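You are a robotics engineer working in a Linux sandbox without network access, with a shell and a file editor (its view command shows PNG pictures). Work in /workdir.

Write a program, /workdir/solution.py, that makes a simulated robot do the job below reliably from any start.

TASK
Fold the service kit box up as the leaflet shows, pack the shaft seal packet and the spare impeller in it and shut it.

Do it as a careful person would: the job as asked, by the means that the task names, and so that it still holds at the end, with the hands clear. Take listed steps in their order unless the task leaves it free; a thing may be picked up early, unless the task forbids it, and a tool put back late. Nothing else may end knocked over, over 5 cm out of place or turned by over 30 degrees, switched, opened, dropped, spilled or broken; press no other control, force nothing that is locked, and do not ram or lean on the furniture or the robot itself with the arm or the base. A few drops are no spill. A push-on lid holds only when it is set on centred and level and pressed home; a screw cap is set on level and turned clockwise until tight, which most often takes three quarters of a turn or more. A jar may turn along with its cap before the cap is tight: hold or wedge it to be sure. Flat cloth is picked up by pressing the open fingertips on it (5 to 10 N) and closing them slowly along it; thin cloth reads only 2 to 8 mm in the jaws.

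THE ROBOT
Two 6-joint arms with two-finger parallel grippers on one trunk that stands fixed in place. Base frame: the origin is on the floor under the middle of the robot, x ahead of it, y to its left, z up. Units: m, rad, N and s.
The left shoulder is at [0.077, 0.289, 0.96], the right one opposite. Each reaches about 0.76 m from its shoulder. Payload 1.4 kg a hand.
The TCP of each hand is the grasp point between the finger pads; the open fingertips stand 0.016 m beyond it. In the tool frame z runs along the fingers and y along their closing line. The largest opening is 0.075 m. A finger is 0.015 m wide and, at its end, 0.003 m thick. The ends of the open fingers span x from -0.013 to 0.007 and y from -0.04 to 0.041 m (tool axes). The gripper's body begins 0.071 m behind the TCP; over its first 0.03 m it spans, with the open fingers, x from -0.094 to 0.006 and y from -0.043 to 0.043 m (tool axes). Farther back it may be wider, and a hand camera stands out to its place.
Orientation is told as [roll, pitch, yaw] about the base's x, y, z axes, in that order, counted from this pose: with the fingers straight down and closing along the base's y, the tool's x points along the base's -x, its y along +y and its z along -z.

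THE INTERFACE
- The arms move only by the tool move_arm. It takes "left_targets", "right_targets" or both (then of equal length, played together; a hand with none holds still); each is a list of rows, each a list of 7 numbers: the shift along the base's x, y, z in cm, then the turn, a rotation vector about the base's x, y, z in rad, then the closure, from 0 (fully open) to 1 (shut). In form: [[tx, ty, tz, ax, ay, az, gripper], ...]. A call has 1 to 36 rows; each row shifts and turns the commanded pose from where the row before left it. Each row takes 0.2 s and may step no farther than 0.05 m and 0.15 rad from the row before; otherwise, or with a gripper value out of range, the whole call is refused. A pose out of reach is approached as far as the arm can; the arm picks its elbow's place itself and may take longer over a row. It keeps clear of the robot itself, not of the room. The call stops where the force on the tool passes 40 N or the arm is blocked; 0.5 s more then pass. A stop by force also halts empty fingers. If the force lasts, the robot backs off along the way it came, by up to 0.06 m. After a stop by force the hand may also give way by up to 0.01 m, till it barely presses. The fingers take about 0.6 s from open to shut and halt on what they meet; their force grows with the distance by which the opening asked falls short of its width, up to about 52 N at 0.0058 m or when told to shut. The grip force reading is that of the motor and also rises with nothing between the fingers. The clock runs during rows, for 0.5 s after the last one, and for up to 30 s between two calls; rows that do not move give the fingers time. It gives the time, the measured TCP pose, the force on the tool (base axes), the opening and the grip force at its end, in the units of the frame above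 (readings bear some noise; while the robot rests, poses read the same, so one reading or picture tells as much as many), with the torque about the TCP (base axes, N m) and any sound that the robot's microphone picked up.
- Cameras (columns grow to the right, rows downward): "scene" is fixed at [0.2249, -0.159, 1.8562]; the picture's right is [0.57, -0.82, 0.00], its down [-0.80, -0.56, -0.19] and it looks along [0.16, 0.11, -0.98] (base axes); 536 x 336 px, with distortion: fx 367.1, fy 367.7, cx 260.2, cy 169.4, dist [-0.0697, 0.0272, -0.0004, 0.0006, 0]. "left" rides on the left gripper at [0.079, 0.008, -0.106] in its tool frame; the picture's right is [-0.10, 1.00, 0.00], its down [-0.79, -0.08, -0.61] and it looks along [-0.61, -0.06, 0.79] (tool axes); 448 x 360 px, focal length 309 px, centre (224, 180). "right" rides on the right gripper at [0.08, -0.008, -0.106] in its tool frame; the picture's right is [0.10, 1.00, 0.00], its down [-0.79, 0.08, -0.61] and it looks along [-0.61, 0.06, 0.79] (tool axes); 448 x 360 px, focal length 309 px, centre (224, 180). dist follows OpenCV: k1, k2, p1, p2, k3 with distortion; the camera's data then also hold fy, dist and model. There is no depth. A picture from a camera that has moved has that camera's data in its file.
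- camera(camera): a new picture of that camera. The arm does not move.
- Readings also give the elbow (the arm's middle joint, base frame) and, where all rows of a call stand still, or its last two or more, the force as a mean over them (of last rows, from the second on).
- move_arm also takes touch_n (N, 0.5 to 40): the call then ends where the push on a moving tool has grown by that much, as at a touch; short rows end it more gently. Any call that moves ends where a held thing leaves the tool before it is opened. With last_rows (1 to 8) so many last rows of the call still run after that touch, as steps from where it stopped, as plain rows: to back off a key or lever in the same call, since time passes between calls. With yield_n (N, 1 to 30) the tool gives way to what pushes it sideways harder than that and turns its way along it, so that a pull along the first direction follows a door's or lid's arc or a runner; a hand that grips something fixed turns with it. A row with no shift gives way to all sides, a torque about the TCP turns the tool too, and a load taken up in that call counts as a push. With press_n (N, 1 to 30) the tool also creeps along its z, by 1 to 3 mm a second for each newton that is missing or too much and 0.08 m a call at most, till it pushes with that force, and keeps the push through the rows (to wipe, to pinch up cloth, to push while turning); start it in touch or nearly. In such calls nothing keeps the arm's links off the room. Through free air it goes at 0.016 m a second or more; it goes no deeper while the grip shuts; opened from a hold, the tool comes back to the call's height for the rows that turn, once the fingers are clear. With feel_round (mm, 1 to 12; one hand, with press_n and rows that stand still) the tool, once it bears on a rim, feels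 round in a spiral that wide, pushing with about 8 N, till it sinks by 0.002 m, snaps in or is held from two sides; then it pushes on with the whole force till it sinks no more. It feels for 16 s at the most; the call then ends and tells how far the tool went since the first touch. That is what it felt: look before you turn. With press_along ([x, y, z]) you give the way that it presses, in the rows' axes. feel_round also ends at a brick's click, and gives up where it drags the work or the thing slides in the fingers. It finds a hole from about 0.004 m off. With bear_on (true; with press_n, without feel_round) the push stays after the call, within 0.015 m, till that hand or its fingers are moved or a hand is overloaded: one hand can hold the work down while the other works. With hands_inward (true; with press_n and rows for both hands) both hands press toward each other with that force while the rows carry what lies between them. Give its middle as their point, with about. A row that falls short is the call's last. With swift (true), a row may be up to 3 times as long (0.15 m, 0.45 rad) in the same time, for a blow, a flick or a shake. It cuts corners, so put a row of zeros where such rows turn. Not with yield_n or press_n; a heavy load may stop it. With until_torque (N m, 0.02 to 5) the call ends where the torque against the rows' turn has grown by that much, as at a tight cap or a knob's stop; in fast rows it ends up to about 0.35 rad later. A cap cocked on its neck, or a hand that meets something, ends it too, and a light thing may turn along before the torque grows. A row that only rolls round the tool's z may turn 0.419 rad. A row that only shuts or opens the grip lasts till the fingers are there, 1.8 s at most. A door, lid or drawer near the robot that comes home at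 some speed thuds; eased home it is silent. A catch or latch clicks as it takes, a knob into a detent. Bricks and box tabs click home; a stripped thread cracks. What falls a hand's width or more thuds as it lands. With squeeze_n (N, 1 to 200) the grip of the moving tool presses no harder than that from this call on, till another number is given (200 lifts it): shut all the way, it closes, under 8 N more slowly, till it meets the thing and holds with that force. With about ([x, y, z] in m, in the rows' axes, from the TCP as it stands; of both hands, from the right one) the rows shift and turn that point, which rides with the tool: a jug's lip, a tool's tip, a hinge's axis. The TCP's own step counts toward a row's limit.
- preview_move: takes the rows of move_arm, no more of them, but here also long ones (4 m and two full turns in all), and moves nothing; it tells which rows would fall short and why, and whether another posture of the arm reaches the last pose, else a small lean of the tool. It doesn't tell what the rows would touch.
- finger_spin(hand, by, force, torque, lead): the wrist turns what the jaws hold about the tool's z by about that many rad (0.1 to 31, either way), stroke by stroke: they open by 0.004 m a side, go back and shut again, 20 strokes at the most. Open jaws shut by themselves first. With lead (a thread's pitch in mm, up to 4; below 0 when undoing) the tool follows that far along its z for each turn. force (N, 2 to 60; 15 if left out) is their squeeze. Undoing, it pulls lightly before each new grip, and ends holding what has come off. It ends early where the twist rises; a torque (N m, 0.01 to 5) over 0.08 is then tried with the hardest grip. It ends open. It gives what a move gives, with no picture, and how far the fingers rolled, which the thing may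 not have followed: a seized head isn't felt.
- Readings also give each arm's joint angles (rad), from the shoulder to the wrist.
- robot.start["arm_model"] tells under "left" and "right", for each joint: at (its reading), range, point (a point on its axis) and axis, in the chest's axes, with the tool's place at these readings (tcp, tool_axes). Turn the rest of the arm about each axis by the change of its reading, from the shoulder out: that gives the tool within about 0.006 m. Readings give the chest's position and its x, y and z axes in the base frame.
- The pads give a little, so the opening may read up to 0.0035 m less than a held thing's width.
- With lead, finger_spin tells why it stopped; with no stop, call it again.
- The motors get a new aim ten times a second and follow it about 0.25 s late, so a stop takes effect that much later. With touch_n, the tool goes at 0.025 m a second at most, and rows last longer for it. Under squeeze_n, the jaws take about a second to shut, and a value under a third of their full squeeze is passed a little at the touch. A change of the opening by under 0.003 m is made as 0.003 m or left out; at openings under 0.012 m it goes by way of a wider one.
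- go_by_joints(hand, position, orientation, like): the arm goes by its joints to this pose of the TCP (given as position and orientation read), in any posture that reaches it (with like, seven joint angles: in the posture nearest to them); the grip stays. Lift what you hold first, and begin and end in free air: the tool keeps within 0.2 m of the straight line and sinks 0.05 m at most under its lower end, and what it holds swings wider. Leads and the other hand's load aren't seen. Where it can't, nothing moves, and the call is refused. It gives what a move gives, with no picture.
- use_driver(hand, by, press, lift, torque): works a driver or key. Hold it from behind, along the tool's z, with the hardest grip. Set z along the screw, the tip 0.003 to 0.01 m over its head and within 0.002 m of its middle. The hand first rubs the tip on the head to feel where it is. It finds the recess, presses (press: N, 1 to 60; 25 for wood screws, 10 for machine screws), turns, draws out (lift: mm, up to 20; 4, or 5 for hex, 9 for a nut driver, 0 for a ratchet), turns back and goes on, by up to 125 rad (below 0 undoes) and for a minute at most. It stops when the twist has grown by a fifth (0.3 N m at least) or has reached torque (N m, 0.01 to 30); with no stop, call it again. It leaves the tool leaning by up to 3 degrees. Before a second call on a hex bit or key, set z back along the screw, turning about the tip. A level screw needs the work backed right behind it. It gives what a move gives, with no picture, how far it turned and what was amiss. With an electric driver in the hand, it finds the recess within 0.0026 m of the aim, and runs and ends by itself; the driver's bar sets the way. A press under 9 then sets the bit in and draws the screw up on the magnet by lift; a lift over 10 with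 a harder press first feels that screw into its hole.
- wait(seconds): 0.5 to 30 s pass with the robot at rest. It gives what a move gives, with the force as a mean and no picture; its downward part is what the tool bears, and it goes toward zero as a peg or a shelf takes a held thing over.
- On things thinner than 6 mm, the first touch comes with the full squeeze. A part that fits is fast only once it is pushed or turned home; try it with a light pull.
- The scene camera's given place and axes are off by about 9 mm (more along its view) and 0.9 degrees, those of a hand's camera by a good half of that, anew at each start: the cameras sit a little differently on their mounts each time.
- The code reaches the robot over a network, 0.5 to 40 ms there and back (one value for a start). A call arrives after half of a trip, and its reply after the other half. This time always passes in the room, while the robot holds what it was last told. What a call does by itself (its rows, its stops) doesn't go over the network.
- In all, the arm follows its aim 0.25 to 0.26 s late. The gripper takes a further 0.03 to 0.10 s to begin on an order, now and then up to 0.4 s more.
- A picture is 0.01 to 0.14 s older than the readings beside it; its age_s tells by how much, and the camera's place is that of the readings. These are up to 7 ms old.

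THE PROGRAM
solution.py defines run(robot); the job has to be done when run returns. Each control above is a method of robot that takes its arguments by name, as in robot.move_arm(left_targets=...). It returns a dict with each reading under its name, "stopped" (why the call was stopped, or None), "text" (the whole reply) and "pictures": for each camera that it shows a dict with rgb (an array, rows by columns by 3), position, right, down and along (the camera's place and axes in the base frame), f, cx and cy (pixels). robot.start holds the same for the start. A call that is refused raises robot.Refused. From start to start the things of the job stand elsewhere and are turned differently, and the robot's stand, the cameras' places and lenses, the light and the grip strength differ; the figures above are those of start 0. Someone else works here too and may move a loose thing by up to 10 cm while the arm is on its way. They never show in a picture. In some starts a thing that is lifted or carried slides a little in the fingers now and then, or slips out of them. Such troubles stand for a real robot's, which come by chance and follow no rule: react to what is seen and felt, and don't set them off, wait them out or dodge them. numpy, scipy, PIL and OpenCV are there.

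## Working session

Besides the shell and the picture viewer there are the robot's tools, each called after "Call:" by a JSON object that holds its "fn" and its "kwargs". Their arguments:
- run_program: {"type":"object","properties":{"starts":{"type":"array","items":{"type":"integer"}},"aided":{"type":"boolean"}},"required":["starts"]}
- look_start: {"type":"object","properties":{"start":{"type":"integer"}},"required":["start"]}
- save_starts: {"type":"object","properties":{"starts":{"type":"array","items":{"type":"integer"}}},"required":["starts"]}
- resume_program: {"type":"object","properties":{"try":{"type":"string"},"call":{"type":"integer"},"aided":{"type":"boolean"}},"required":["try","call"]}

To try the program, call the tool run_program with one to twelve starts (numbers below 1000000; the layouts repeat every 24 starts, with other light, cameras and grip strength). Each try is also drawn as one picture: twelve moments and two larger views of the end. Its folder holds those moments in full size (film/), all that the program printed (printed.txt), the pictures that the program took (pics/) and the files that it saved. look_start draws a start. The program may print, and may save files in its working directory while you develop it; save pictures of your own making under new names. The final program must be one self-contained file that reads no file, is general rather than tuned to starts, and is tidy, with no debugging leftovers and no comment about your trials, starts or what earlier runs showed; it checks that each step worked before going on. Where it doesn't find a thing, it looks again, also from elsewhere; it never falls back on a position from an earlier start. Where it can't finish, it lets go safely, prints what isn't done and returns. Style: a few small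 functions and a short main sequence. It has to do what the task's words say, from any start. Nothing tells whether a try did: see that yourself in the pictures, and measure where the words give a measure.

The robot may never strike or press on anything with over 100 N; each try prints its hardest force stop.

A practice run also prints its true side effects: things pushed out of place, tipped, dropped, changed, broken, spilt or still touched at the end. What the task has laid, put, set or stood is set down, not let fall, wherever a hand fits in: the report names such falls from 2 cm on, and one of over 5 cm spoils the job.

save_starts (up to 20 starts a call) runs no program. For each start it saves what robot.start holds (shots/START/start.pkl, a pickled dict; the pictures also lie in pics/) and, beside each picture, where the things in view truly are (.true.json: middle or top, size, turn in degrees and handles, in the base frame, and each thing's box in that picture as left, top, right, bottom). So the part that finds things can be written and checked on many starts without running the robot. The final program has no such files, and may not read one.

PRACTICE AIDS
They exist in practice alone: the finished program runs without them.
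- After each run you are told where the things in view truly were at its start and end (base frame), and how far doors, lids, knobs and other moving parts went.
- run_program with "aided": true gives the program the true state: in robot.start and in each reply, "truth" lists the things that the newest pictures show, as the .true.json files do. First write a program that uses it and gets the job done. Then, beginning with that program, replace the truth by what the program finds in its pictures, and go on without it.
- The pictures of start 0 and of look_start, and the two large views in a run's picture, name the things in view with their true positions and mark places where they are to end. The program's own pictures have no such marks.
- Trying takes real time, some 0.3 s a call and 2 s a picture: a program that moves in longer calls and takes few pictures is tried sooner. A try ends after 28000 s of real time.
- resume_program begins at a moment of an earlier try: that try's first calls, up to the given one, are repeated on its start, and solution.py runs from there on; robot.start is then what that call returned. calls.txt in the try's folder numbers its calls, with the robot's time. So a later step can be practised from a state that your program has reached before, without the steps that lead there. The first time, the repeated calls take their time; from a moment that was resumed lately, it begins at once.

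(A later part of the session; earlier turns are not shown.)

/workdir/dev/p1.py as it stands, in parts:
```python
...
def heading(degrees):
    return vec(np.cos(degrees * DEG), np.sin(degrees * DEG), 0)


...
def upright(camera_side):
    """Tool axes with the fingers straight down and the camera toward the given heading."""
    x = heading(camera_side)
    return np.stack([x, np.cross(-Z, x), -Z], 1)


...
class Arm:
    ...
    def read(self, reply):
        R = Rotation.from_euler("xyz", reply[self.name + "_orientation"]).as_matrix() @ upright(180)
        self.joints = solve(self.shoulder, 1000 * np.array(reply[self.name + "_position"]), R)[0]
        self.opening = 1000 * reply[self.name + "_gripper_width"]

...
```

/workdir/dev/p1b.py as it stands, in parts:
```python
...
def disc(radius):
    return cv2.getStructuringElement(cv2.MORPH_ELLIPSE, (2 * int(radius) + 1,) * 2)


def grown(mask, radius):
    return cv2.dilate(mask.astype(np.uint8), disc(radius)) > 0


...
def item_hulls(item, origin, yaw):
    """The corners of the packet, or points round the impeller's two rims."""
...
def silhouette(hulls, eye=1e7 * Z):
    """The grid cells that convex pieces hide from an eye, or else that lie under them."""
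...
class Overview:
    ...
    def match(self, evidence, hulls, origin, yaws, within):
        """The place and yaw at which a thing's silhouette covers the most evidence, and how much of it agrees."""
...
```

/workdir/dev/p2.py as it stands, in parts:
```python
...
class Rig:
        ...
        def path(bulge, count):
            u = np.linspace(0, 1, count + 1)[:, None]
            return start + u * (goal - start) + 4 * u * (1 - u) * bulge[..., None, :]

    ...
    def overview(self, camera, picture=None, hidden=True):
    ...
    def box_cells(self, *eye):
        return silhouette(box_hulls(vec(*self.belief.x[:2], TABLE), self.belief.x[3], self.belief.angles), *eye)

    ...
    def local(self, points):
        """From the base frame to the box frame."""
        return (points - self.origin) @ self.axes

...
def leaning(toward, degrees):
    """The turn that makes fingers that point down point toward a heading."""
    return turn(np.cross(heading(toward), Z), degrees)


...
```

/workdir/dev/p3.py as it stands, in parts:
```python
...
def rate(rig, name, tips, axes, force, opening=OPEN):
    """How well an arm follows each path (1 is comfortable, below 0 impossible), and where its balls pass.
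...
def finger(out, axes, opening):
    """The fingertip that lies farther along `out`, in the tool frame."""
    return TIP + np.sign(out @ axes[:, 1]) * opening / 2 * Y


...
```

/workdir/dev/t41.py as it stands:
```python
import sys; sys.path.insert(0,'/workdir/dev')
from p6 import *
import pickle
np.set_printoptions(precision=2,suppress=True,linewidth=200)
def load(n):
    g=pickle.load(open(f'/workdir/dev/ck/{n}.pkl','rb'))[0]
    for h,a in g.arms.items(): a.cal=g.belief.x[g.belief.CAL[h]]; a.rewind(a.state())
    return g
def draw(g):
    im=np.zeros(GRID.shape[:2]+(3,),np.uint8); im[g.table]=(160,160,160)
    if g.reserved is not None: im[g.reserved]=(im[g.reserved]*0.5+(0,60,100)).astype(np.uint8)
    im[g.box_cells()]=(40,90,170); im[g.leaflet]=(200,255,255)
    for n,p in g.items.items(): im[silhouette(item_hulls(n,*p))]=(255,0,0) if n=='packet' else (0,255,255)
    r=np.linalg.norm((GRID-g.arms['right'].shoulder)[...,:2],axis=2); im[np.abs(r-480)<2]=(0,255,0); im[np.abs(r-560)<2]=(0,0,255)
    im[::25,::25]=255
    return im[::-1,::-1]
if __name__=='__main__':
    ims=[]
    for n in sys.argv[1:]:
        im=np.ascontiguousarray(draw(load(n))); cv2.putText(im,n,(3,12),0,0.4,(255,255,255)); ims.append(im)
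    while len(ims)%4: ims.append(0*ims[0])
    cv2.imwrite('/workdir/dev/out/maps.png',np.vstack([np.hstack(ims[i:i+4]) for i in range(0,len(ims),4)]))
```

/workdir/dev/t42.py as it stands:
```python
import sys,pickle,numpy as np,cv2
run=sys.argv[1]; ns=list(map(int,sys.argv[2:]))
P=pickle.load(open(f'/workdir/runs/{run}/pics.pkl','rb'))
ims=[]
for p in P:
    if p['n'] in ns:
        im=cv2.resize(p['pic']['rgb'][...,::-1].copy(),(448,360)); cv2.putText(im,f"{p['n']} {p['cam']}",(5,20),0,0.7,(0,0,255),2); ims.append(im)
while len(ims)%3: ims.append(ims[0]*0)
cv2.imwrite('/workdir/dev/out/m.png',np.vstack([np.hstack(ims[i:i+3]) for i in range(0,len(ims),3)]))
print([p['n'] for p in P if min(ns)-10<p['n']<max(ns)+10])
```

View /workdir/dev/out/maps.png

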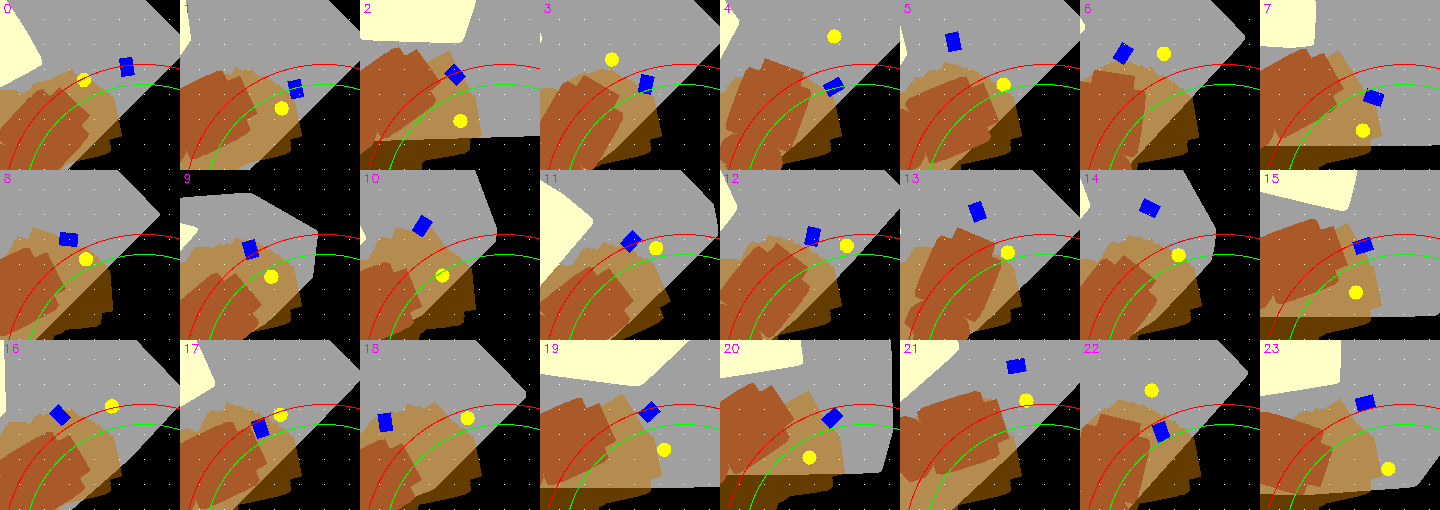

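```bash
cd /workdir; cat > dev/t47.py <<'EOF'
import sys; sys.path.insert(0,'/workdir/dev')
from t41 import *
import glob,os,re
def find(ov,colour,origin,allowed):
    solid = cv2.morphologyEx(np.clip(colour / 0.08, 0, 1) * (ov.seen & allowed), cv2.MORPH_CLOSE, disc(2))
    ev = (1.3 * solid - 0.3) * (ov.seen & allowed)
    for reach in (130,30): origin,yaw,a=ov.match(ev,lambda p,y:item_hulls('impeller',p,y),origin,[0],reach)
    sh=silhouette(item_hulls('impeller',origin,0),ov.eye)
    return origin,a,np.sum(ev[sh]>0.3)/max(np.sum(sh&(ev!=0)),0.4*sh.sum())
for s in sys.argv[1:]:
    P=pickle.load(open(f'/workdir/runs/{s}/pics.pkl','rb'))
    for tag,nxt in (('surv','room'),('pk','pi')):
        f=f'/workdir/dev/ck/{s}_{tag}.pkl'
        if not os.path.exists(f): continue
        n0=pickle.load(open(f,'rb'))[3]; f2=f'/workdir/dev/ck/{s}_{nxt}.pkl'; n1=pickle.load(open(f2,'rb'))[3] if os.path.exists(f2) else n0+25
        g=load(f'{s}_{tag}')
        for p in P:
            if not(n0<p['n']<=n1) or p['cam']=='scene': continue
            for h,a in g.arms.items(): a.read(p['r'])
            c=np.array(p['T']['spare impeller']['centre'])*1000
            ov=g.overview(p['cam'],p['pic']); sh=silhouette(item_hulls('impeller',c,0),ov.eye)
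            if c[2]>760 or (sh&ov.seen).sum()<0.3*sh.sum(): continue
            bare=g.table&ov.seen&~grown(g.box_cells(ov.eye)|g.leaflet,4)&(np.abs(ov.warmth)<0.05)&(ov.lightness>-0.5)
            y0=np.median(ov.yellowness[bare]) if bare.sum()>50 else np.nan
            al=~grown(~g.table,2)&~grown(g.leaflet,2)
            a=find(ov,ov.warmth-0.05,c,al&~grown(g.box_cells(ov.eye),2)); b=find(ov,ov.yellowness-np.nan_to_num(y0)-0.1,c,al)
            print(s[4:],p['n'],p['cam'][0],'seen %.2f y0 %.2f'%((sh&ov.seen).sum()/sh.sum(),y0),'| warm',(a[0]-c)[:2].round(),'%.2f %.2f'%a[1:],'| yellow',(b[0]-c)[:2].round(),'%.2f %.2f'%b[1:])
EOF
python dev/t47.py $(ls runs | grep ^119_)
```

```text
start0 36 r seen 1.00 y0 -0.01 | warm [-5.  2.] 0.79 0.79 | yellow [-4.  2.] 0.66 0.66
start0 639 r seen 1.00 y0 -0.01 | warm [-3.  6.] 0.82 0.82 | yellow [-1.  5.] 0.67 0.67
start0 648 r seen 1.00 y0 -0.01 | warm [ 17. -87.] 0.00 0.00 | yellow [-4.  5.] 0.87 0.87
start1 35 r seen 0.53 y0 0.02 | warm [-4. -9.] 0.74 0.74 | yellow [ -7. -11.] 0.31 0.31
start1 48 r seen 1.00 y0 0.02 | warm [-8. -4.] 0.78 0.78 | yellow [-9. -3.] 0.69 0.69
start1 511 r seen 1.00 y0 0.02 | warm [-9.  1.] 0.75 0.75 | yellow [-9.  1.] 0.66 0.66
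start1 520 r seen 1.00 y0 0.03 | warm [-28. -90.] 0.00 0.00 | yellow [-5.  2.] 0.86 0.86
start10 58 r seen 0.82 y0 0.00 | warm [ -9. -10.] 0.84 0.84 | yellow [-9. -8.] 0.69 0.69
start10 66 r seen 0.82 y0 0.00 | warm [-9. -9.] 0.84 0.84 | yellow [-9. -8.] 0.75 0.75
start10 74 r seen 0.82 y0 0.00 | warm [-9. -9.] 0.83 0.83 | yellow [-8. -8.] 0.71 0.71
start12 522 r seen 1.00 y0 0.00 | warm [-11.  -0.] 0.81 0.81 | yellow [-11.   0.] 0.68 0.68
start12 531 r seen 1.00 y0 0.00 | warm [-21. -90.] 0.00 0.00 | yellow [-7. -0.] 0.86 0.86
start13 36 r seen 1.00 y0 0.01 | warm [ 3. -4.] 0.81 0.81 | yellow [ 3. -5.] 0.72 0.72
start13 550 r seen 1.00 y0 0.01 | warm [-3. -7.] 0.80 0.80 | yellow [-3. -7.] 0.72 0.72
start13 559 r seen 1.00 y0 0.01 | warm [ 61. -95.] 0.00 0.00 | yellow [ 3. -5.] 0.83 0.83
start16 531 r seen 1.00 y0 0.00 | warm [-16. -26.] 0.79 0.79 | yellow [-14. -25.] 0.66 0.66
start16 540 r seen 1.00 y0 0.00 | warm [ 28. -86.] 0.00 0.00 | yellow [  0. -11.] 0.86 0.86
start17 35 r seen 1.00 y0 0.01 | warm [-9. -9.] 0.80 0.80 | yellow [-10.  -9.] 0.69 0.69
start17 48 r seen 1.00 y0 0.01 | warm [-12. -11.] 0.78 0.78 | yellow [-12. -10.] 0.65 0.65
start17 517 r seen 1.00 y0 0.00 | warm [-12.  -9.] 0.78 0.78 | yellow [-11. -10.] 0.67 0.67
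start17 526 r seen 1.00 y0 0.01 | warm [  2. -94.] 0.00 0.00 | yellow [-5. -5.] 0.84 0.84
start18 35 l seen 0.67 y0 0.01 | warm [ 2. 18.] 0.86 0.86 | yellow [ 2. 14.] 0.71 0.71
start18 44 r seen 0.97 y0 0.03 | warm [-3. 10.] 0.84 0.84 | yellow [-1.  9.] 0.74 0.74
start18 57 r seen 1.00 y0 0.03 | warm [-3.  5.] 0.81 0.81 | yellow [-3.  5.] 0.67 0.67
start18 628 r seen 1.00 y0 0.03 | warm [-2.  6.] 0.80 0.80 | yellow [-1.  5.] 0.69 0.69
start18 630 r seen 1.00 y0 0.03 | warm [-2.  6.] 0.83 0.83 | yellow [-1.  6.] 0.68 0.68
start18 640 r seen 0.99 y0 0.03 | warm [-1.  8.] 0.18 0.39 | yellow [-3. 12.] 0.32 0.32
start18 643 r seen 1.00 y0 0.03 | warm [-1.  4.] 0.76 0.80 | yellow [-4.  3.] 0.64 0.64
start18 645 r seen 1.00 y0 0.03 | warm [-4.  7.] 0.43 0.79 | yellow [-2.  7.] 0.56 0.56
start19 53 r seen 1.00 y0 0.01 | warm [-4. -2.] 0.84 0.84 | yellow [-4. -2.] 0.70 0.70
start19 605 r seen 1.00 y0 0.01 | warm [-4. -1.] 0.82 0.82 | yellow [-6. -1.] 0.68 0.68
start19 614 r seen 1.00 y0 0.01 | warm [-24. -90.] 0.00 0.00 | yellow [-4. -1.] 0.89 0.89
start2 71 r seen 1.00 y0 0.00 | warm [-4.  3.] 0.84 0.84 | yellow [-5.  3.] 0.65 0.65
start2 83 r seen 1.00 y0 0.00 | warm [-2.  2.] 0.82 0.82 | yellow [-2.  1.] 0.68 0.68
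start2 95 r seen 1.00 y0 0.00 | warm [-1.  1.] 0.82 0.82 | yellow [-3. -1.] 0.68 0.68
start2 756 r seen 1.00 y0 0.00 | warm [-4.  3.] 0.81 0.81 | yellow [-5.  3.] 0.69 0.69
start2 765 r seen 1.00 y0 0.00 | warm [-14. -92.] 0.00 0.00 | yellow [-10.   5.] 0.79 0.79
start4 35 r seen 0.98 y0 -0.02 | warm [-8.  0.] 0.83 0.83 | yellow [-9. -2.] 0.67 0.67
start4 509 r seen 1.00 y0 -0.02 | warm [-10.  -2.] 0.78 0.78 | yellow [-11.  -1.] 0.67 0.67
start4 515 r seen 1.00 y0 -0.02 | warm [-9. -1.] 0.78 0.78 | yellow [-9. -0.] 0.70 0.70
start4 521 r seen 1.00 y0 -0.02 | warm [-7. -7.] 0.79 0.79 | yellow [ -8. -10.] 0.70 0.70
start4 527 r seen 1.00 y0 -0.02 | warm [ -8. -10.] 0.78 0.78 | yellow [-10. -11.] 0.70 0.70
start4 533 r seen 1.00 y0 -0.02 | warm [-8. -8.] 0.79 0.79 | yellow [-8. -9.] 0.70 0.70
start4 546 r seen 1.00 y0 -0.02 | warm [-11.  -4.] 0.79 0.79 | yellow [-12.  -4.] 0.63 0.63
start4 556 r seen 1.00 y0 -0.02 | warm [-9. -3.] 0.83 0.83 | yellow [-9. -3.] 0.69 0.69
start4 565 r seen 0.99 y0 -0.02 | warm [-43. 112.] 0.00 0.00 | yellow [-4. -1.] 0.85 0.85
start5 36 r seen 1.00 y0 -0.01 | warm [-6. -0.] 0.82 0.82 | yellow [-5. -1.] 0.70 0.70
start5 508 r seen 1.00 y0 -0.02 | warm [-8. -0.] 0.80 0.80 | yellow [-8. -1.] 0.70 0.70
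start5 517 r seen 1.00 y0 -0.01 | warm [-47. 117.] 0.00 0.00 | yellow [-2.  1.] 0.86 0.86
```

```bash
cd /workdir; awk '/== pk/{f=1} /== pi/{f=0} f' runs/119_start4/log.txt | grep -v swept | sed 's/| est.*//' | cut -c1-170 | head -70; grep -E '^[0-9]+ == ' runs/119_start2/log.txt | cut -d' ' -f1-3 | tr '\n' ' '; awk '/== surv/{f=1} /== room/{f=0} f' runs/119_start2/log.txt | grep -E "carry|draw|SETB" | cut -c1-150
```

```text
507 == pk box[415  21 741] 3 t0 bk=40 be+=86 w+=96 s+=90 be-=87 w-=94 fl=68 s-=89 fr=90 fe+=90 tp=89 fe-=90 in=90 
carry impeller right -3.17 [ 315.6 -218.1    4.2] [ 7.1 -0.  -7.1] [-34.    3.    7.2] [-7.1  0.  -7.1]
carry impeller right -1.62 [ 315.6 -218.1    4.2] [ 7.1 -0.  -7.1] [ 105.1 -185.3    4.2] [-7.1  0.  -7.1]
draw impeller right 0.43 [-168.9  -19.5    0. ]
see impeller right [ 718.8 -174.8] 0 0.78
510 drawn r:117,-234,-0 P-1,-0,-1 w74.8 g0
see impeller scene [ 726.1 -180.3] 0 1.0
again [416.9  22.6 740. ] 3.5947010796612306 0.86
carry impeller right -3.1 [ 309.5 -218.5    4.2] [ 7.1 -0.  -7.1] [-34.    3.    7.2] [-7.1  0.  -7.1]
carry impeller right -0.93 [ 309.5 -218.5    4.2] [ 7.1 -0.  -7.1] [ 105.1 -185.3    4.2] [-7.1  0.  -7.1]
draw impeller right 0.43 [-168.9  -19.5    0. ]
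see impeller right [ 714.7 -175. ] 0 0.78
516 drawn r:113,-235,-1 P-2,-0,-1 w74.8 g0
see impeller scene [ 716.5 -181.6] 0 0.98
again [416.9  22.7 740. ] 3.5947010796612306 0.86
carry impeller right -2.05 [ 298.7 -219.2    3.9] [ 6.4 -0.  -7.7] [-35.1   3.    6.9] [-7.7  0.  -6.4]
carry impeller right -0.6 [ 299.8 -219.2    4.2] [ 7.1 -0.  -7.1] [ 105.1 -185.3    4.2] [-7.1  0.  -7.1]
draw impeller right 0.43 [-168.2   24.7    0. ]
see impeller right [ 707.1 -181.8] 0 0.79
522 drawn r:107,-198,1 P-3,1,1 w74.8 g0
see impeller scene [ 708.7 -182.2] 0 0.98
again [416.9  22.6 740. ] 3.5947010796612306 0.86
carry impeller right -1.17 [ 290.9 -219.2    3.9] [ 6.4 -0.  -7.7] [-35.1   3.    6.9] [-7.7  0.  -6.4]
carry impeller right -0.59 [ 292.1 -219.2    4.2] [ 7.1 -0.  -7.1] [ 105.1 -185.3    4.2] [-7.1  0.  -7.1]
draw impeller right 0.43 [-168.2   24.5    0. ]
see impeller right [ 696.8 -185.5] 0 0.78
528 drawn r:95,-201,1 P-3,0,1 w74.8 g0
see impeller scene [ 702.7 -183.1] 0 0.95
again [416.9  22.6 740. ] 3.5947010796612306 0.86
carry impeller right -0.9 [ 284.8 -219.8    3.9] [ 6.4 -0.  -7.7] [-35.1   3.    6.9] [-7.7  0.  -6.4]
carry impeller right -0.38 [ 284.8 -219.8    3.9] [ 6.4 -0.  -7.7] [ 104.  -185.3    3.9] [-7.7  0.  -6.4]
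draw impeller right 0.43 [-168.2   24.5    0. ]
see impeller right [ 691.1 -185.3] 0 0.79
534 drawn r:89,-200,1 P-2,0,-0 w74.8 g0
see impeller scene [ 697.  -184.9] 0 0.96
again [416.9  22.6 740. ] 3.5947010796612306 0.86
peer right 0.98 [210   0]
inside impeller [-37.6   3.1  -1.8] 0.0
540 SETBACK the impeller is not in the box l:-145,402,188 P-0,0,1 w74.8 g0
again [415.6  20.8 740. ] 3.19141306468343 0.86
peer right 0.86 [210  12]
inside impeller [-48.8 -61.3  -1.9] 0.0
carry impeller right -0.84 [ 278.6 -224.2    3.9] [ 6.4 -0.  -7.7] [-35.1   3.    6.9] [-7.7  0.  -6.4]
carry impeller right 0.25 [ 278.6 -224.2    3.9] [ 6.4 -0.  -7.7] [ 103.2 -189.6    3.9] [-7.7  0.  -6.4]
see impeller right [ 683.7 -182. ] 0 0.81
carry impeller right 0.26 [ 265.3 -219.1    3.9] [ 6.2  1.7 -7.7] [ 103.2 -189.6    3.9] [-7.7  0.  -6.4]
547 down r:259,-219,3 P3,0,-4 w74.8 g0
548 gripped r:268,-219,3 P0,0,-1 w53.1 g16
549 carried r:99,-192,21 P-0,0,2 w53.1 g17
551 set r:98,-191,2 P2,0,-4 w53.1 g16
again [414.4  20.  740. ] 3.162410576518775 0.85
carry impeller right 1.12 [ 104.4 -189.3    1. ] [ 1.7  0.4 -9.8] [-39.8   3.    4. ] [-9.8  0.  -1.7]
see impeller right [ 517.7 -161.9] 0 0.82
carry impeller right 1.12 [  96.2 -191.1    1. ] [ 1.7  0.4 -9.8] [-39.8   3.    4. ] [-9.8  0.  -1.7]
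557 down r:93,-192,0 P1,0,-3 w74.8 g0
558 gripped r:94,-191,0 P1,0,-2 w53.4 g17
look right 0.89 [ 0.2 -1.8  0. ]
560 carried r:-41,4,72 P0,-0,0 w53.4 g16
562 set r:-42,1,5 P1,1,-5 w53.4 g17
peer right 0.86 [210  12]
inside impeller [-39.3   0.8  -1.9] 0.84
31 == surv 104 == room 181 == sm 241 == sp 260 == em 361 == ep 473 == front 520 == roll 542 == bp 573 == bm 603 == flap 649 == wm 694 == wp 741 == back 754 == pk 767 == pi 819 == shut carry packet right 1.02 [ -89.  -252.1    2.5] [ 4.2  0.6 -9.1] [-216.2 -331.6    2.5] [-7.8  4.5 -4.2]
carry packet right 1.02 [ -92.7 -256.6    2.5] [ 4.1  0.9 -9.1] [-216.2 -331.6    2.5] [-7.8  4.5 -4.2]
carry packet right 1.19 [-214.9 -321.     1. ] [ 1.5 -0.9 -9.8] [-218.  -330.6    1. ] [-8.5  4.9 -1.7]
carry packet right 1.19 [-216.  -331.1    1. ] [ 1.5 -0.9 -9.8] [-218.  -330.6    1. ] [-8.5  4.9 -1.7]
carry packet right 1.19 [-218.6 -318.4    1. ] [ 1.5 -0.9 -9.8] [-218.  -330.6    1. ] [-8.5  4.9 -1.7]
carry packet right 1.19 [-218.9 -328.2    1. ] [ 1.5 -0.8 -9.8] [-218.  -330.6    1. ] [-8.5  4.9 -1.7]
carry impeller right 1.15 [-252.5 -162.4    1. ] [ 1.7 -0.4 -9.8] [-327.1 -276.8    1. ] [-8.5  4.9 -1.7]
carry impeller right 1.15 [-257.3 -171.1    1. ] [ 1.7 -0.4 -9.8] [-327.1 -276.8    1. ] [-8.5  4.9 -1.7]
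carry impeller right 1.19 [-324.7 -258.9    1. ] [ 1.5 -0.9 -9.8] [-327.1 -276.8    1. ] [-8.5  4.9 -1.7]
carry impeller right 1.19 [-331.1 -273.3    1. ] [ 1.5 -0.9 -9.8] [-327.1 -276.8    1. ] [-8.5  4.9 -1.7]
carry impeller right 1.19 [-323.5 -259.7    1. ] [ 1.5 -0.9 -9.8] [-327.1 -276.8    1. ] [-8.5  4.9 -1.7]
carry impeller right 1.19 [-328.6 -275.5    1. ] [ 1.5 -0.9 -9.8] [-327.1 -276.8    1. ] [-8.5  4.9 -1.7]
```

```bash
cd /workdir; for f in runs/11[0-9]_*/log.txt; do grep -A3 -E "^draw (impeller|packet)" $f | grep -E "^draw|^see|drawn" | sed 's/ w[0-9.]* g[0-9]*.*//' | tr '\n' ' ' | sed 's/draw /\ndraw /g' | grep draw | grep -v "impeller right -" | sed "s|^|$(echo $f | cut -d/ -f2) |" ; done | sed 's/see impeller//g; s/see packet//g' | cut -c1-190 | head -50
```

```text
112_start11 draw packet right 0.6 [-48.3  13.1   0. ]  right [594.  -73.6] 132 0.84 35 drawn r:77,-298,13 P1,-0,-5  scene [ 546.1 -101.8] 136 0.93 
112_start18 draw packet left 0.6 [-2.1 50.   0. ]  left [546.  178.6] 4 0.74 35 drawn l:185,-118,19 P-2,3,-1  scene [524.6 216.5] 8 0.99 
112_start18 draw packet left 0.59 [ 7.6 49.4  0. ]  left [513.2 222. ] 0 0.81 40 drawn l:188,-64,19 P-0,0,-4  scene [512.7 259.8] 4 0.99 
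112_start18 draw packet right -0.99 [ -22.2 -168.5    0. ]  right [510.  259.7] 0 0.83 45 drawn r:173,-243,16 P-1,-1,-4  scene [568.2 101.7] 12 0.99 
112_start18 draw packet left 0.6 [-32.2  38.2   0. ]  left [558.8 107.9] 8 0.91 50 drawn l:134,-196,19 P-0,0,-4  scene [524.5 123.6] 4 0.99 
112_start18 draw packet right 0.6 [-93.8 -90.    0. ]  right [520.  125.4] 8 0.86 57 drawn r:47,-286,17 P-2,-1,-2  scene [480.3   3.3] 8 0.98 
113_start11 draw packet right 0.51 [-86.8  23.7   0. ]  right [596.2 -69.5] 132 0.84 35 drawn r:38,-288,16 P1,-0,-5  scene [ 508.  -111.2] 140 0.87 
113_start18 draw packet left 0.39 [-146.4 -150.5    0. ]  left [542.  179.1] 0 0.77 36 drawn l:39,-316,20 P-1,1,-4  scene [488.3 -23.4] 8 0.98 
113_start23 draw packet right 0.51 [-81.5  38.1   0. ]  right [ 614.7 -146.4] 104 0.77 516 drawn r:81,-177,16 P-0,0,-3  scene [ 539.5 -128.8] 104 0.94 
113_start77 draw packet left 0.13 [-187.   -95.6    0. ]  left [702.  66.] 0 0.61 487 drawn l:103,-132,15 P-1,0,-4  scene [558. -98.] 0 0.0 
113_start8 draw packet right 0.0 [ -98.2 -185.6    0. ]  right [580.3 -11.4] 4 0.77 36 drawn r:-40,-476,12 P-1,-0,-3  scene [ 597.8 -203.4] 80 0.99 
114_start15 draw packet right 0.55 [-50.    2.1   0. ]  right [ 569.2 -138.3] 108 0.89 35 drawn r:-89,-272,16 P-1,-0,-4  scene [ 524.2 -147.6] 108 0.97 
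114_start18 draw packet left 0.39 [-146.  -150.9    0. ]  left [536.9 182.8] 12 0.9 36 drawn l:36,-310,18 P-0,0,-4  scene [488.3 -22.8] 8 0.96 
114_start22 draw impeller right 0.43 [-164.3  -43.6    0. ]  right [663.2 -10.2] 0 0.79 496 drawn r:51,-142,-1 P-2,-1,-0  scene [663.4 -13.1] 0 0.82 
114_start22 draw impeller right 0.43 [-164.2  -44.2    0. ]  right [650.8 -14.7] 0 0.79 502 drawn r:37,-145,-1 P-2,-1,0  scene [654.3 -19. ] 0 0.86 
114_start22 draw impeller right 0.43 [-164.3  -43.8    0. ]  right [641.3 -19.2] 0 0.78 508 drawn r:25,-147,-0 P-2,-1,0  scene [642.5 -23.2] 0 0.83 
114_start22 draw impeller right 0.47 [-125.5  -33.8    0. ]  right [630.1 -23.9] 0 0.81 514 drawn r:54,-139,-1 P-2,-1,0  scene [627.  -27.6] 0 0.84 
114_start22 draw impeller right 0.47 [-112.2  -65.6    0. ]  right [614.8 -29.8] 0 0.82 520 drawn r:49,-174,-0 P-1,-0,-1  scene [619.7 -33.3] 0 0.8 
114_start3 draw impeller right 0.43 [-161.4   53.5    0. ]  right [628.7 -13.8] 0 0.77 47 drawn r:-164,-225,-2 P-2,1,1  scene [632.8 -14. ] 0 1.0 
114_start3 draw impeller right 0.46 [-123.4   41.     0. ]  right [622.4 -18.5] 0 0.79 54 drawn r:-133,-235,-2 P-1,0,-1  scene [625.3 -18.1] 0 1.0 
114_start3 draw impeller right 0.47 [-123.4   41.     0. ]  right [614.4 -22.6] 0 0.79 61 drawn r:-140,-230,-2 P-2,0,-0  scene [614.5 -27.2] 0 1.0 
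114_start4 draw impeller right 0.43 [-169.5   13.5    0. ]  right [ 718.5 -172.7] 0 0.76 628 drawn r:64,-259,0 P-2,-0,-0  scene [ 719.  -179.2] 0 0.96 
114_start4 draw impeller right 0.43 [-169.5   13.3    0. ]  right [ 707.3 -174. ] 0 0.77 634 drawn r:54,-258,1 P-2,-0,-0  scene [ 708.7 -179.9] 0 0.99 
114_start4 draw impeller right 0.43 [-160.4   56.4    0. ]  right [ 698.9 -181.9] 0 0.8 640 drawn r:55,-223,2 P-1,1,-1  scene [ 699.1 -180.5] 0 1.0 
114_start4 draw impeller right 0.43 [-140.5   95.8    0. ]  right [ 689. -183.] 0 0.82 646 drawn r:64,-184,2 P-0,0,-3  scene [ 689.8 -177.3] 0 0.99 
114_start4 draw impeller right 0.47 [-129.7    8.7    0. ]  right [ 679.5 -174.1] 0 0.79 652 drawn r:67,-254,1 P-2,-1,0  scene [ 675.3 -179.6] 0 0.96 
114_start6 draw packet left -1.18 [-85.9  27.    0. ]  left [656.8 107.3] 144 0.93 35 drawn l:-106,-236,17 P-0,1,-3  scene [628.   29.7] 148 0.98 
114_start6 draw packet left 0.43 [-106.6  132.5    0. ]  left [622.5  31.1] 148 0.89 42 drawn l:-208,-113,21 P0,3,-3  scene [487.9 -51.3] 148 0.98 
114_start8 draw packet right -0.06 [ -79.6 -150.2    0. ]  right [589.  -1.] 80 0.88 35 drawn r:-7,-436,12 P-1,-0,-4  scene [ 600.2 -161. ] 80 0.99 
115_start14 draw packet right 0.27 [-185.9   97.8    0. ]  right [714.2  -6.6] 68 0.88  scene [531.8 -84.6] 72 0.93 
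115_start15 draw packet right 0.55 [-50.   2.   0.]  right [ 569.  -138.4] 108 0.92  scene [ 527.2 -148. ] 108 0.96 
115_start22 draw impeller right 0.43 [-106.7  132.4    0. ]  right [663.2 -10.5] 0 0.76  scene [668.  -11.4] 0 0.83 
115_start22 draw impeller right 0.43 [-106.9  132.2    0. ]  right [654.2 -13.2] 0 0.79  scene [663.  -13.2] 0 0.87 
115_start22 draw impeller right 0.43 [-107.   132.1    0. ]  right [652.5 -15. ] 0 0.78  scene [608.2 -36.1] 0 0.73 
115_start22 draw impeller right 0.39 [-89.4 -10.6   0. ]  right [588.  -70.6] 0 0.78  scene [593.2 -82.4] 0 0.72 
115_start22 draw impeller right 0.48 [-89.5  -9.5   0. ]  right [583. -81.] 0 0.76  scene [589.4 -89.4] 0 0.88 
115_start22 draw impeller right 0.29 [-49.8  -4.8   0. ]  right [578.7 -88.1] 0 0.76  scene [ 582.8 -100.4] 0 0.81 
119_start10 draw packet left 0.41 [-157.8  -63.2    0. ]  left [643.3  42.7] 148 0.9 36 drawn l:56,-358,22 P-0,-0,-5  scene [534.6 -90.5] 144 0.96 
119_start13 draw packet right 0.36 [-171.5 -121.2    0. ]  right [702.8 -34.6] 16 0.86 532 drawn r:95,-158,15 P-1,-1,-4  scene [ 543.3 -156.4] 20 1.0 
119_start18 draw packet left 0.39 [-146. -151.    0.]  left [540.7 182.3] 8 0.92 37 drawn l:41,-312,20 P-1,0,-4  scene [488.2 -24. ] 8 0.97 
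119_start18 draw impeller right 0.14 [-202.6  -55.1    0. ]  right [ 857.  -141.3] 0 0.33  scene [ 585.3 -171.2] 0 0.98 
119_start4 draw impeller right 0.43 [-168.9  -19.5    0. ]  right [ 718.8 -174.8] 0 0.78 510 drawn r:117,-234,-0 P-1,-0,-1  scene [ 726.1 -180.3] 0 1.0 
119_start4 draw impeller right 0.43 [-168.9  -19.5    0. ]  right [ 714.7 -175. ] 0 0.78 516 drawn r:113,-235,-1 P-2,-0,-1  scene [ 716.5 -181.6] 0 0.98 
119_start4 draw impeller right 0.43 [-168.2   24.7    0. ]  right [ 707.1 -181.8] 0 0.79 522 drawn r:107,-198,1 P-3,1,1  scene [ 708.7 -182.2] 0 0.98 
119_start4 draw impeller right 0.43 [-168.2   24.5    0. ]  right [ 696.8 -185.5] 0 0.78 528 drawn r:95,-201,1 P-3,0,1  scene [ 702.7 -183.1] 0 0.95 
119_start4 draw impeller right 0.43 [-168.2   24.5    0. ]  right [ 691.1 -185.3] 0 0.79 534 drawn r:89,-200,1 P-2,0,-0  scene [ 697.  -184.9] 0 0.96 
119_start5 draw packet left -0.36 [-116.7 -174.6    0. ]  left [705.   62.5] 16 0.84 490 drawn l:177,-144,16 P1,-1,-6  scene [ 607.1 -111.4] 12 0.98 
```

```bash
cd /workdir; python dev/t42.py 119_start4 509 515 556; python - <<'EOF'
import cv2
im=cv2.imread('/workdir/dev/out/m.png'); cv2.imwrite('/workdir/dev/out/m.png',im)
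EOF
```

```text
[500, 505, 509, 512, 513, 515, 518, 519, 521, 524, 525, 527, 530, 531, 533, 536, 537, 539, 541, 543, 546, 554, 556, 560, 565]
```

View /workdir/dev/out/m.png

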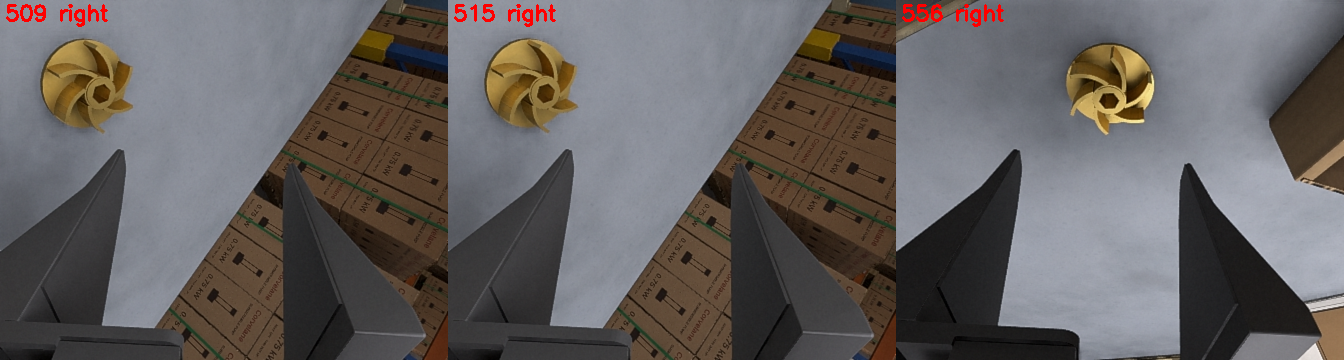

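```bash
cd /workdir; cat > dev/t48.py <<'EOF'
import sys; sys.path.insert(0,'/workdir/dev')
from t41 import *
g=load('119_start4_surv')
for roll in (90,-90,75,105):
 for lean in (38,44,50,56,62,68):
  o=[]
  for d in range(640,780,15):
    p=g.arms['right'].shoulder*[1,1,0]+d*heading(10)+TABLE*Z
    axes=g.axes.T@leaning(10,lean)@upright(10+roll)
    tip=g.local(p)+14*Z+axes@(TIP-finger(-Z,axes,OPEN))
    o.append(rate(g,'right',tip[None],axes[None],np.array([-5*Z]))[0])
  print(roll,lean,np.array(o).round(1))
print(list(range(640,780,15)))
EOF
python dev/t48.py
```

```text
90 38 [  0.8   0.3  -1.2  -2.8  -4.4  -6.1  -7.8  -9.6 -11.4 -13.3]
90 44 [  0.8   0.8   0.8  -0.4  -1.9  -3.5  -5.2  -6.9  -8.6 -10.4]
90 50 [ 0.8  0.8  0.8  0.8  0.3 -1.3 -2.9 -4.5 -6.2 -7.9]
90 56 [ 0.8  0.8  0.8  0.8  0.8  0.6 -0.9 -2.5 -4.1 -5.8]
90 62 [ 0.8  0.8  0.8  0.8  0.8  0.8  0.7 -0.9 -2.4 -4.1]
90 68 [ 0.8  0.8  0.8  0.8  0.8  0.8  0.8  0.4 -1.2 -2.7]
-90 38 [  0.8   0.3  -1.2  -2.8  -4.4  -6.1  -7.8  -9.6 -11.4 -13.3]
-90 44 [  0.8   0.8   0.8  -0.4  -1.9  -3.5  -5.2  -6.9  -8.6 -10.4]
-90 50 [ 0.8  0.8  0.8  0.8  0.3 -1.3 -2.9 -4.5 -6.2 -7.9]
-90 56 [ 0.8  0.8  0.8  0.8  0.8  0.6 -0.9 -2.5 -4.1 -5.8]
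-90 62 [ 0.8  0.8  0.8  0.8  0.8  0.8  0.7 -0.9 -2.4 -4.1]
-90 68 [ 0.8  0.8  0.8  0.8  0.8  0.8  0.8  0.4 -1.2 -2.7]
75 38 [  0.8   0.8  -0.3  -1.8  -3.4  -5.1  -6.8  -8.5 -10.3 -12.1]
75 44 [ 0.8  0.8  0.8  0.5 -1.1 -2.7 -4.3 -6.  -7.7 -9.4]
75 50 [ 0.8  0.8  0.8  0.8  0.8 -0.6 -2.1 -3.8 -5.4 -7.1]
75 56 [ 0.8  0.8  0.8  0.8  0.8  0.8 -0.4 -1.9 -3.5 -5.2]
75 62 [ 0.8  0.8  0.8  0.8  0.8  0.8  0.8 -0.6 -2.  -3.6]
75 68 [ 0.8  0.8  0.8  0.8  0.8  0.8  0.8  0.5 -1.  -2.5]
105 38 [  0.9  -0.5  -2.   -3.6  -5.2  -6.9  -8.7 -10.5 -12.3 -14.2]
105 44 [  0.9   0.9   0.5  -1.   -2.6  -4.2  -5.9  -7.6  -9.4 -11.2]
105 50 [ 0.9  0.9  0.9  0.9 -0.3 -1.9 -3.5 -5.1 -6.8 -8.6]
105 56 [ 0.9  0.9  0.9  0.9  0.9  0.2 -1.4 -3.  -4.6 -6.3]
105 62 [ 0.9  0.9  0.9  0.9  0.9  0.9  0.4 -1.2 -2.8 -4.4]
105 68 [ 0.9  0.9  0.9  0.9  0.9  0.9  0.9  0.2 -1.3 -2.9]
[640, 655, 670, 685, 700, 715, 730, 745, 760, 775]
```

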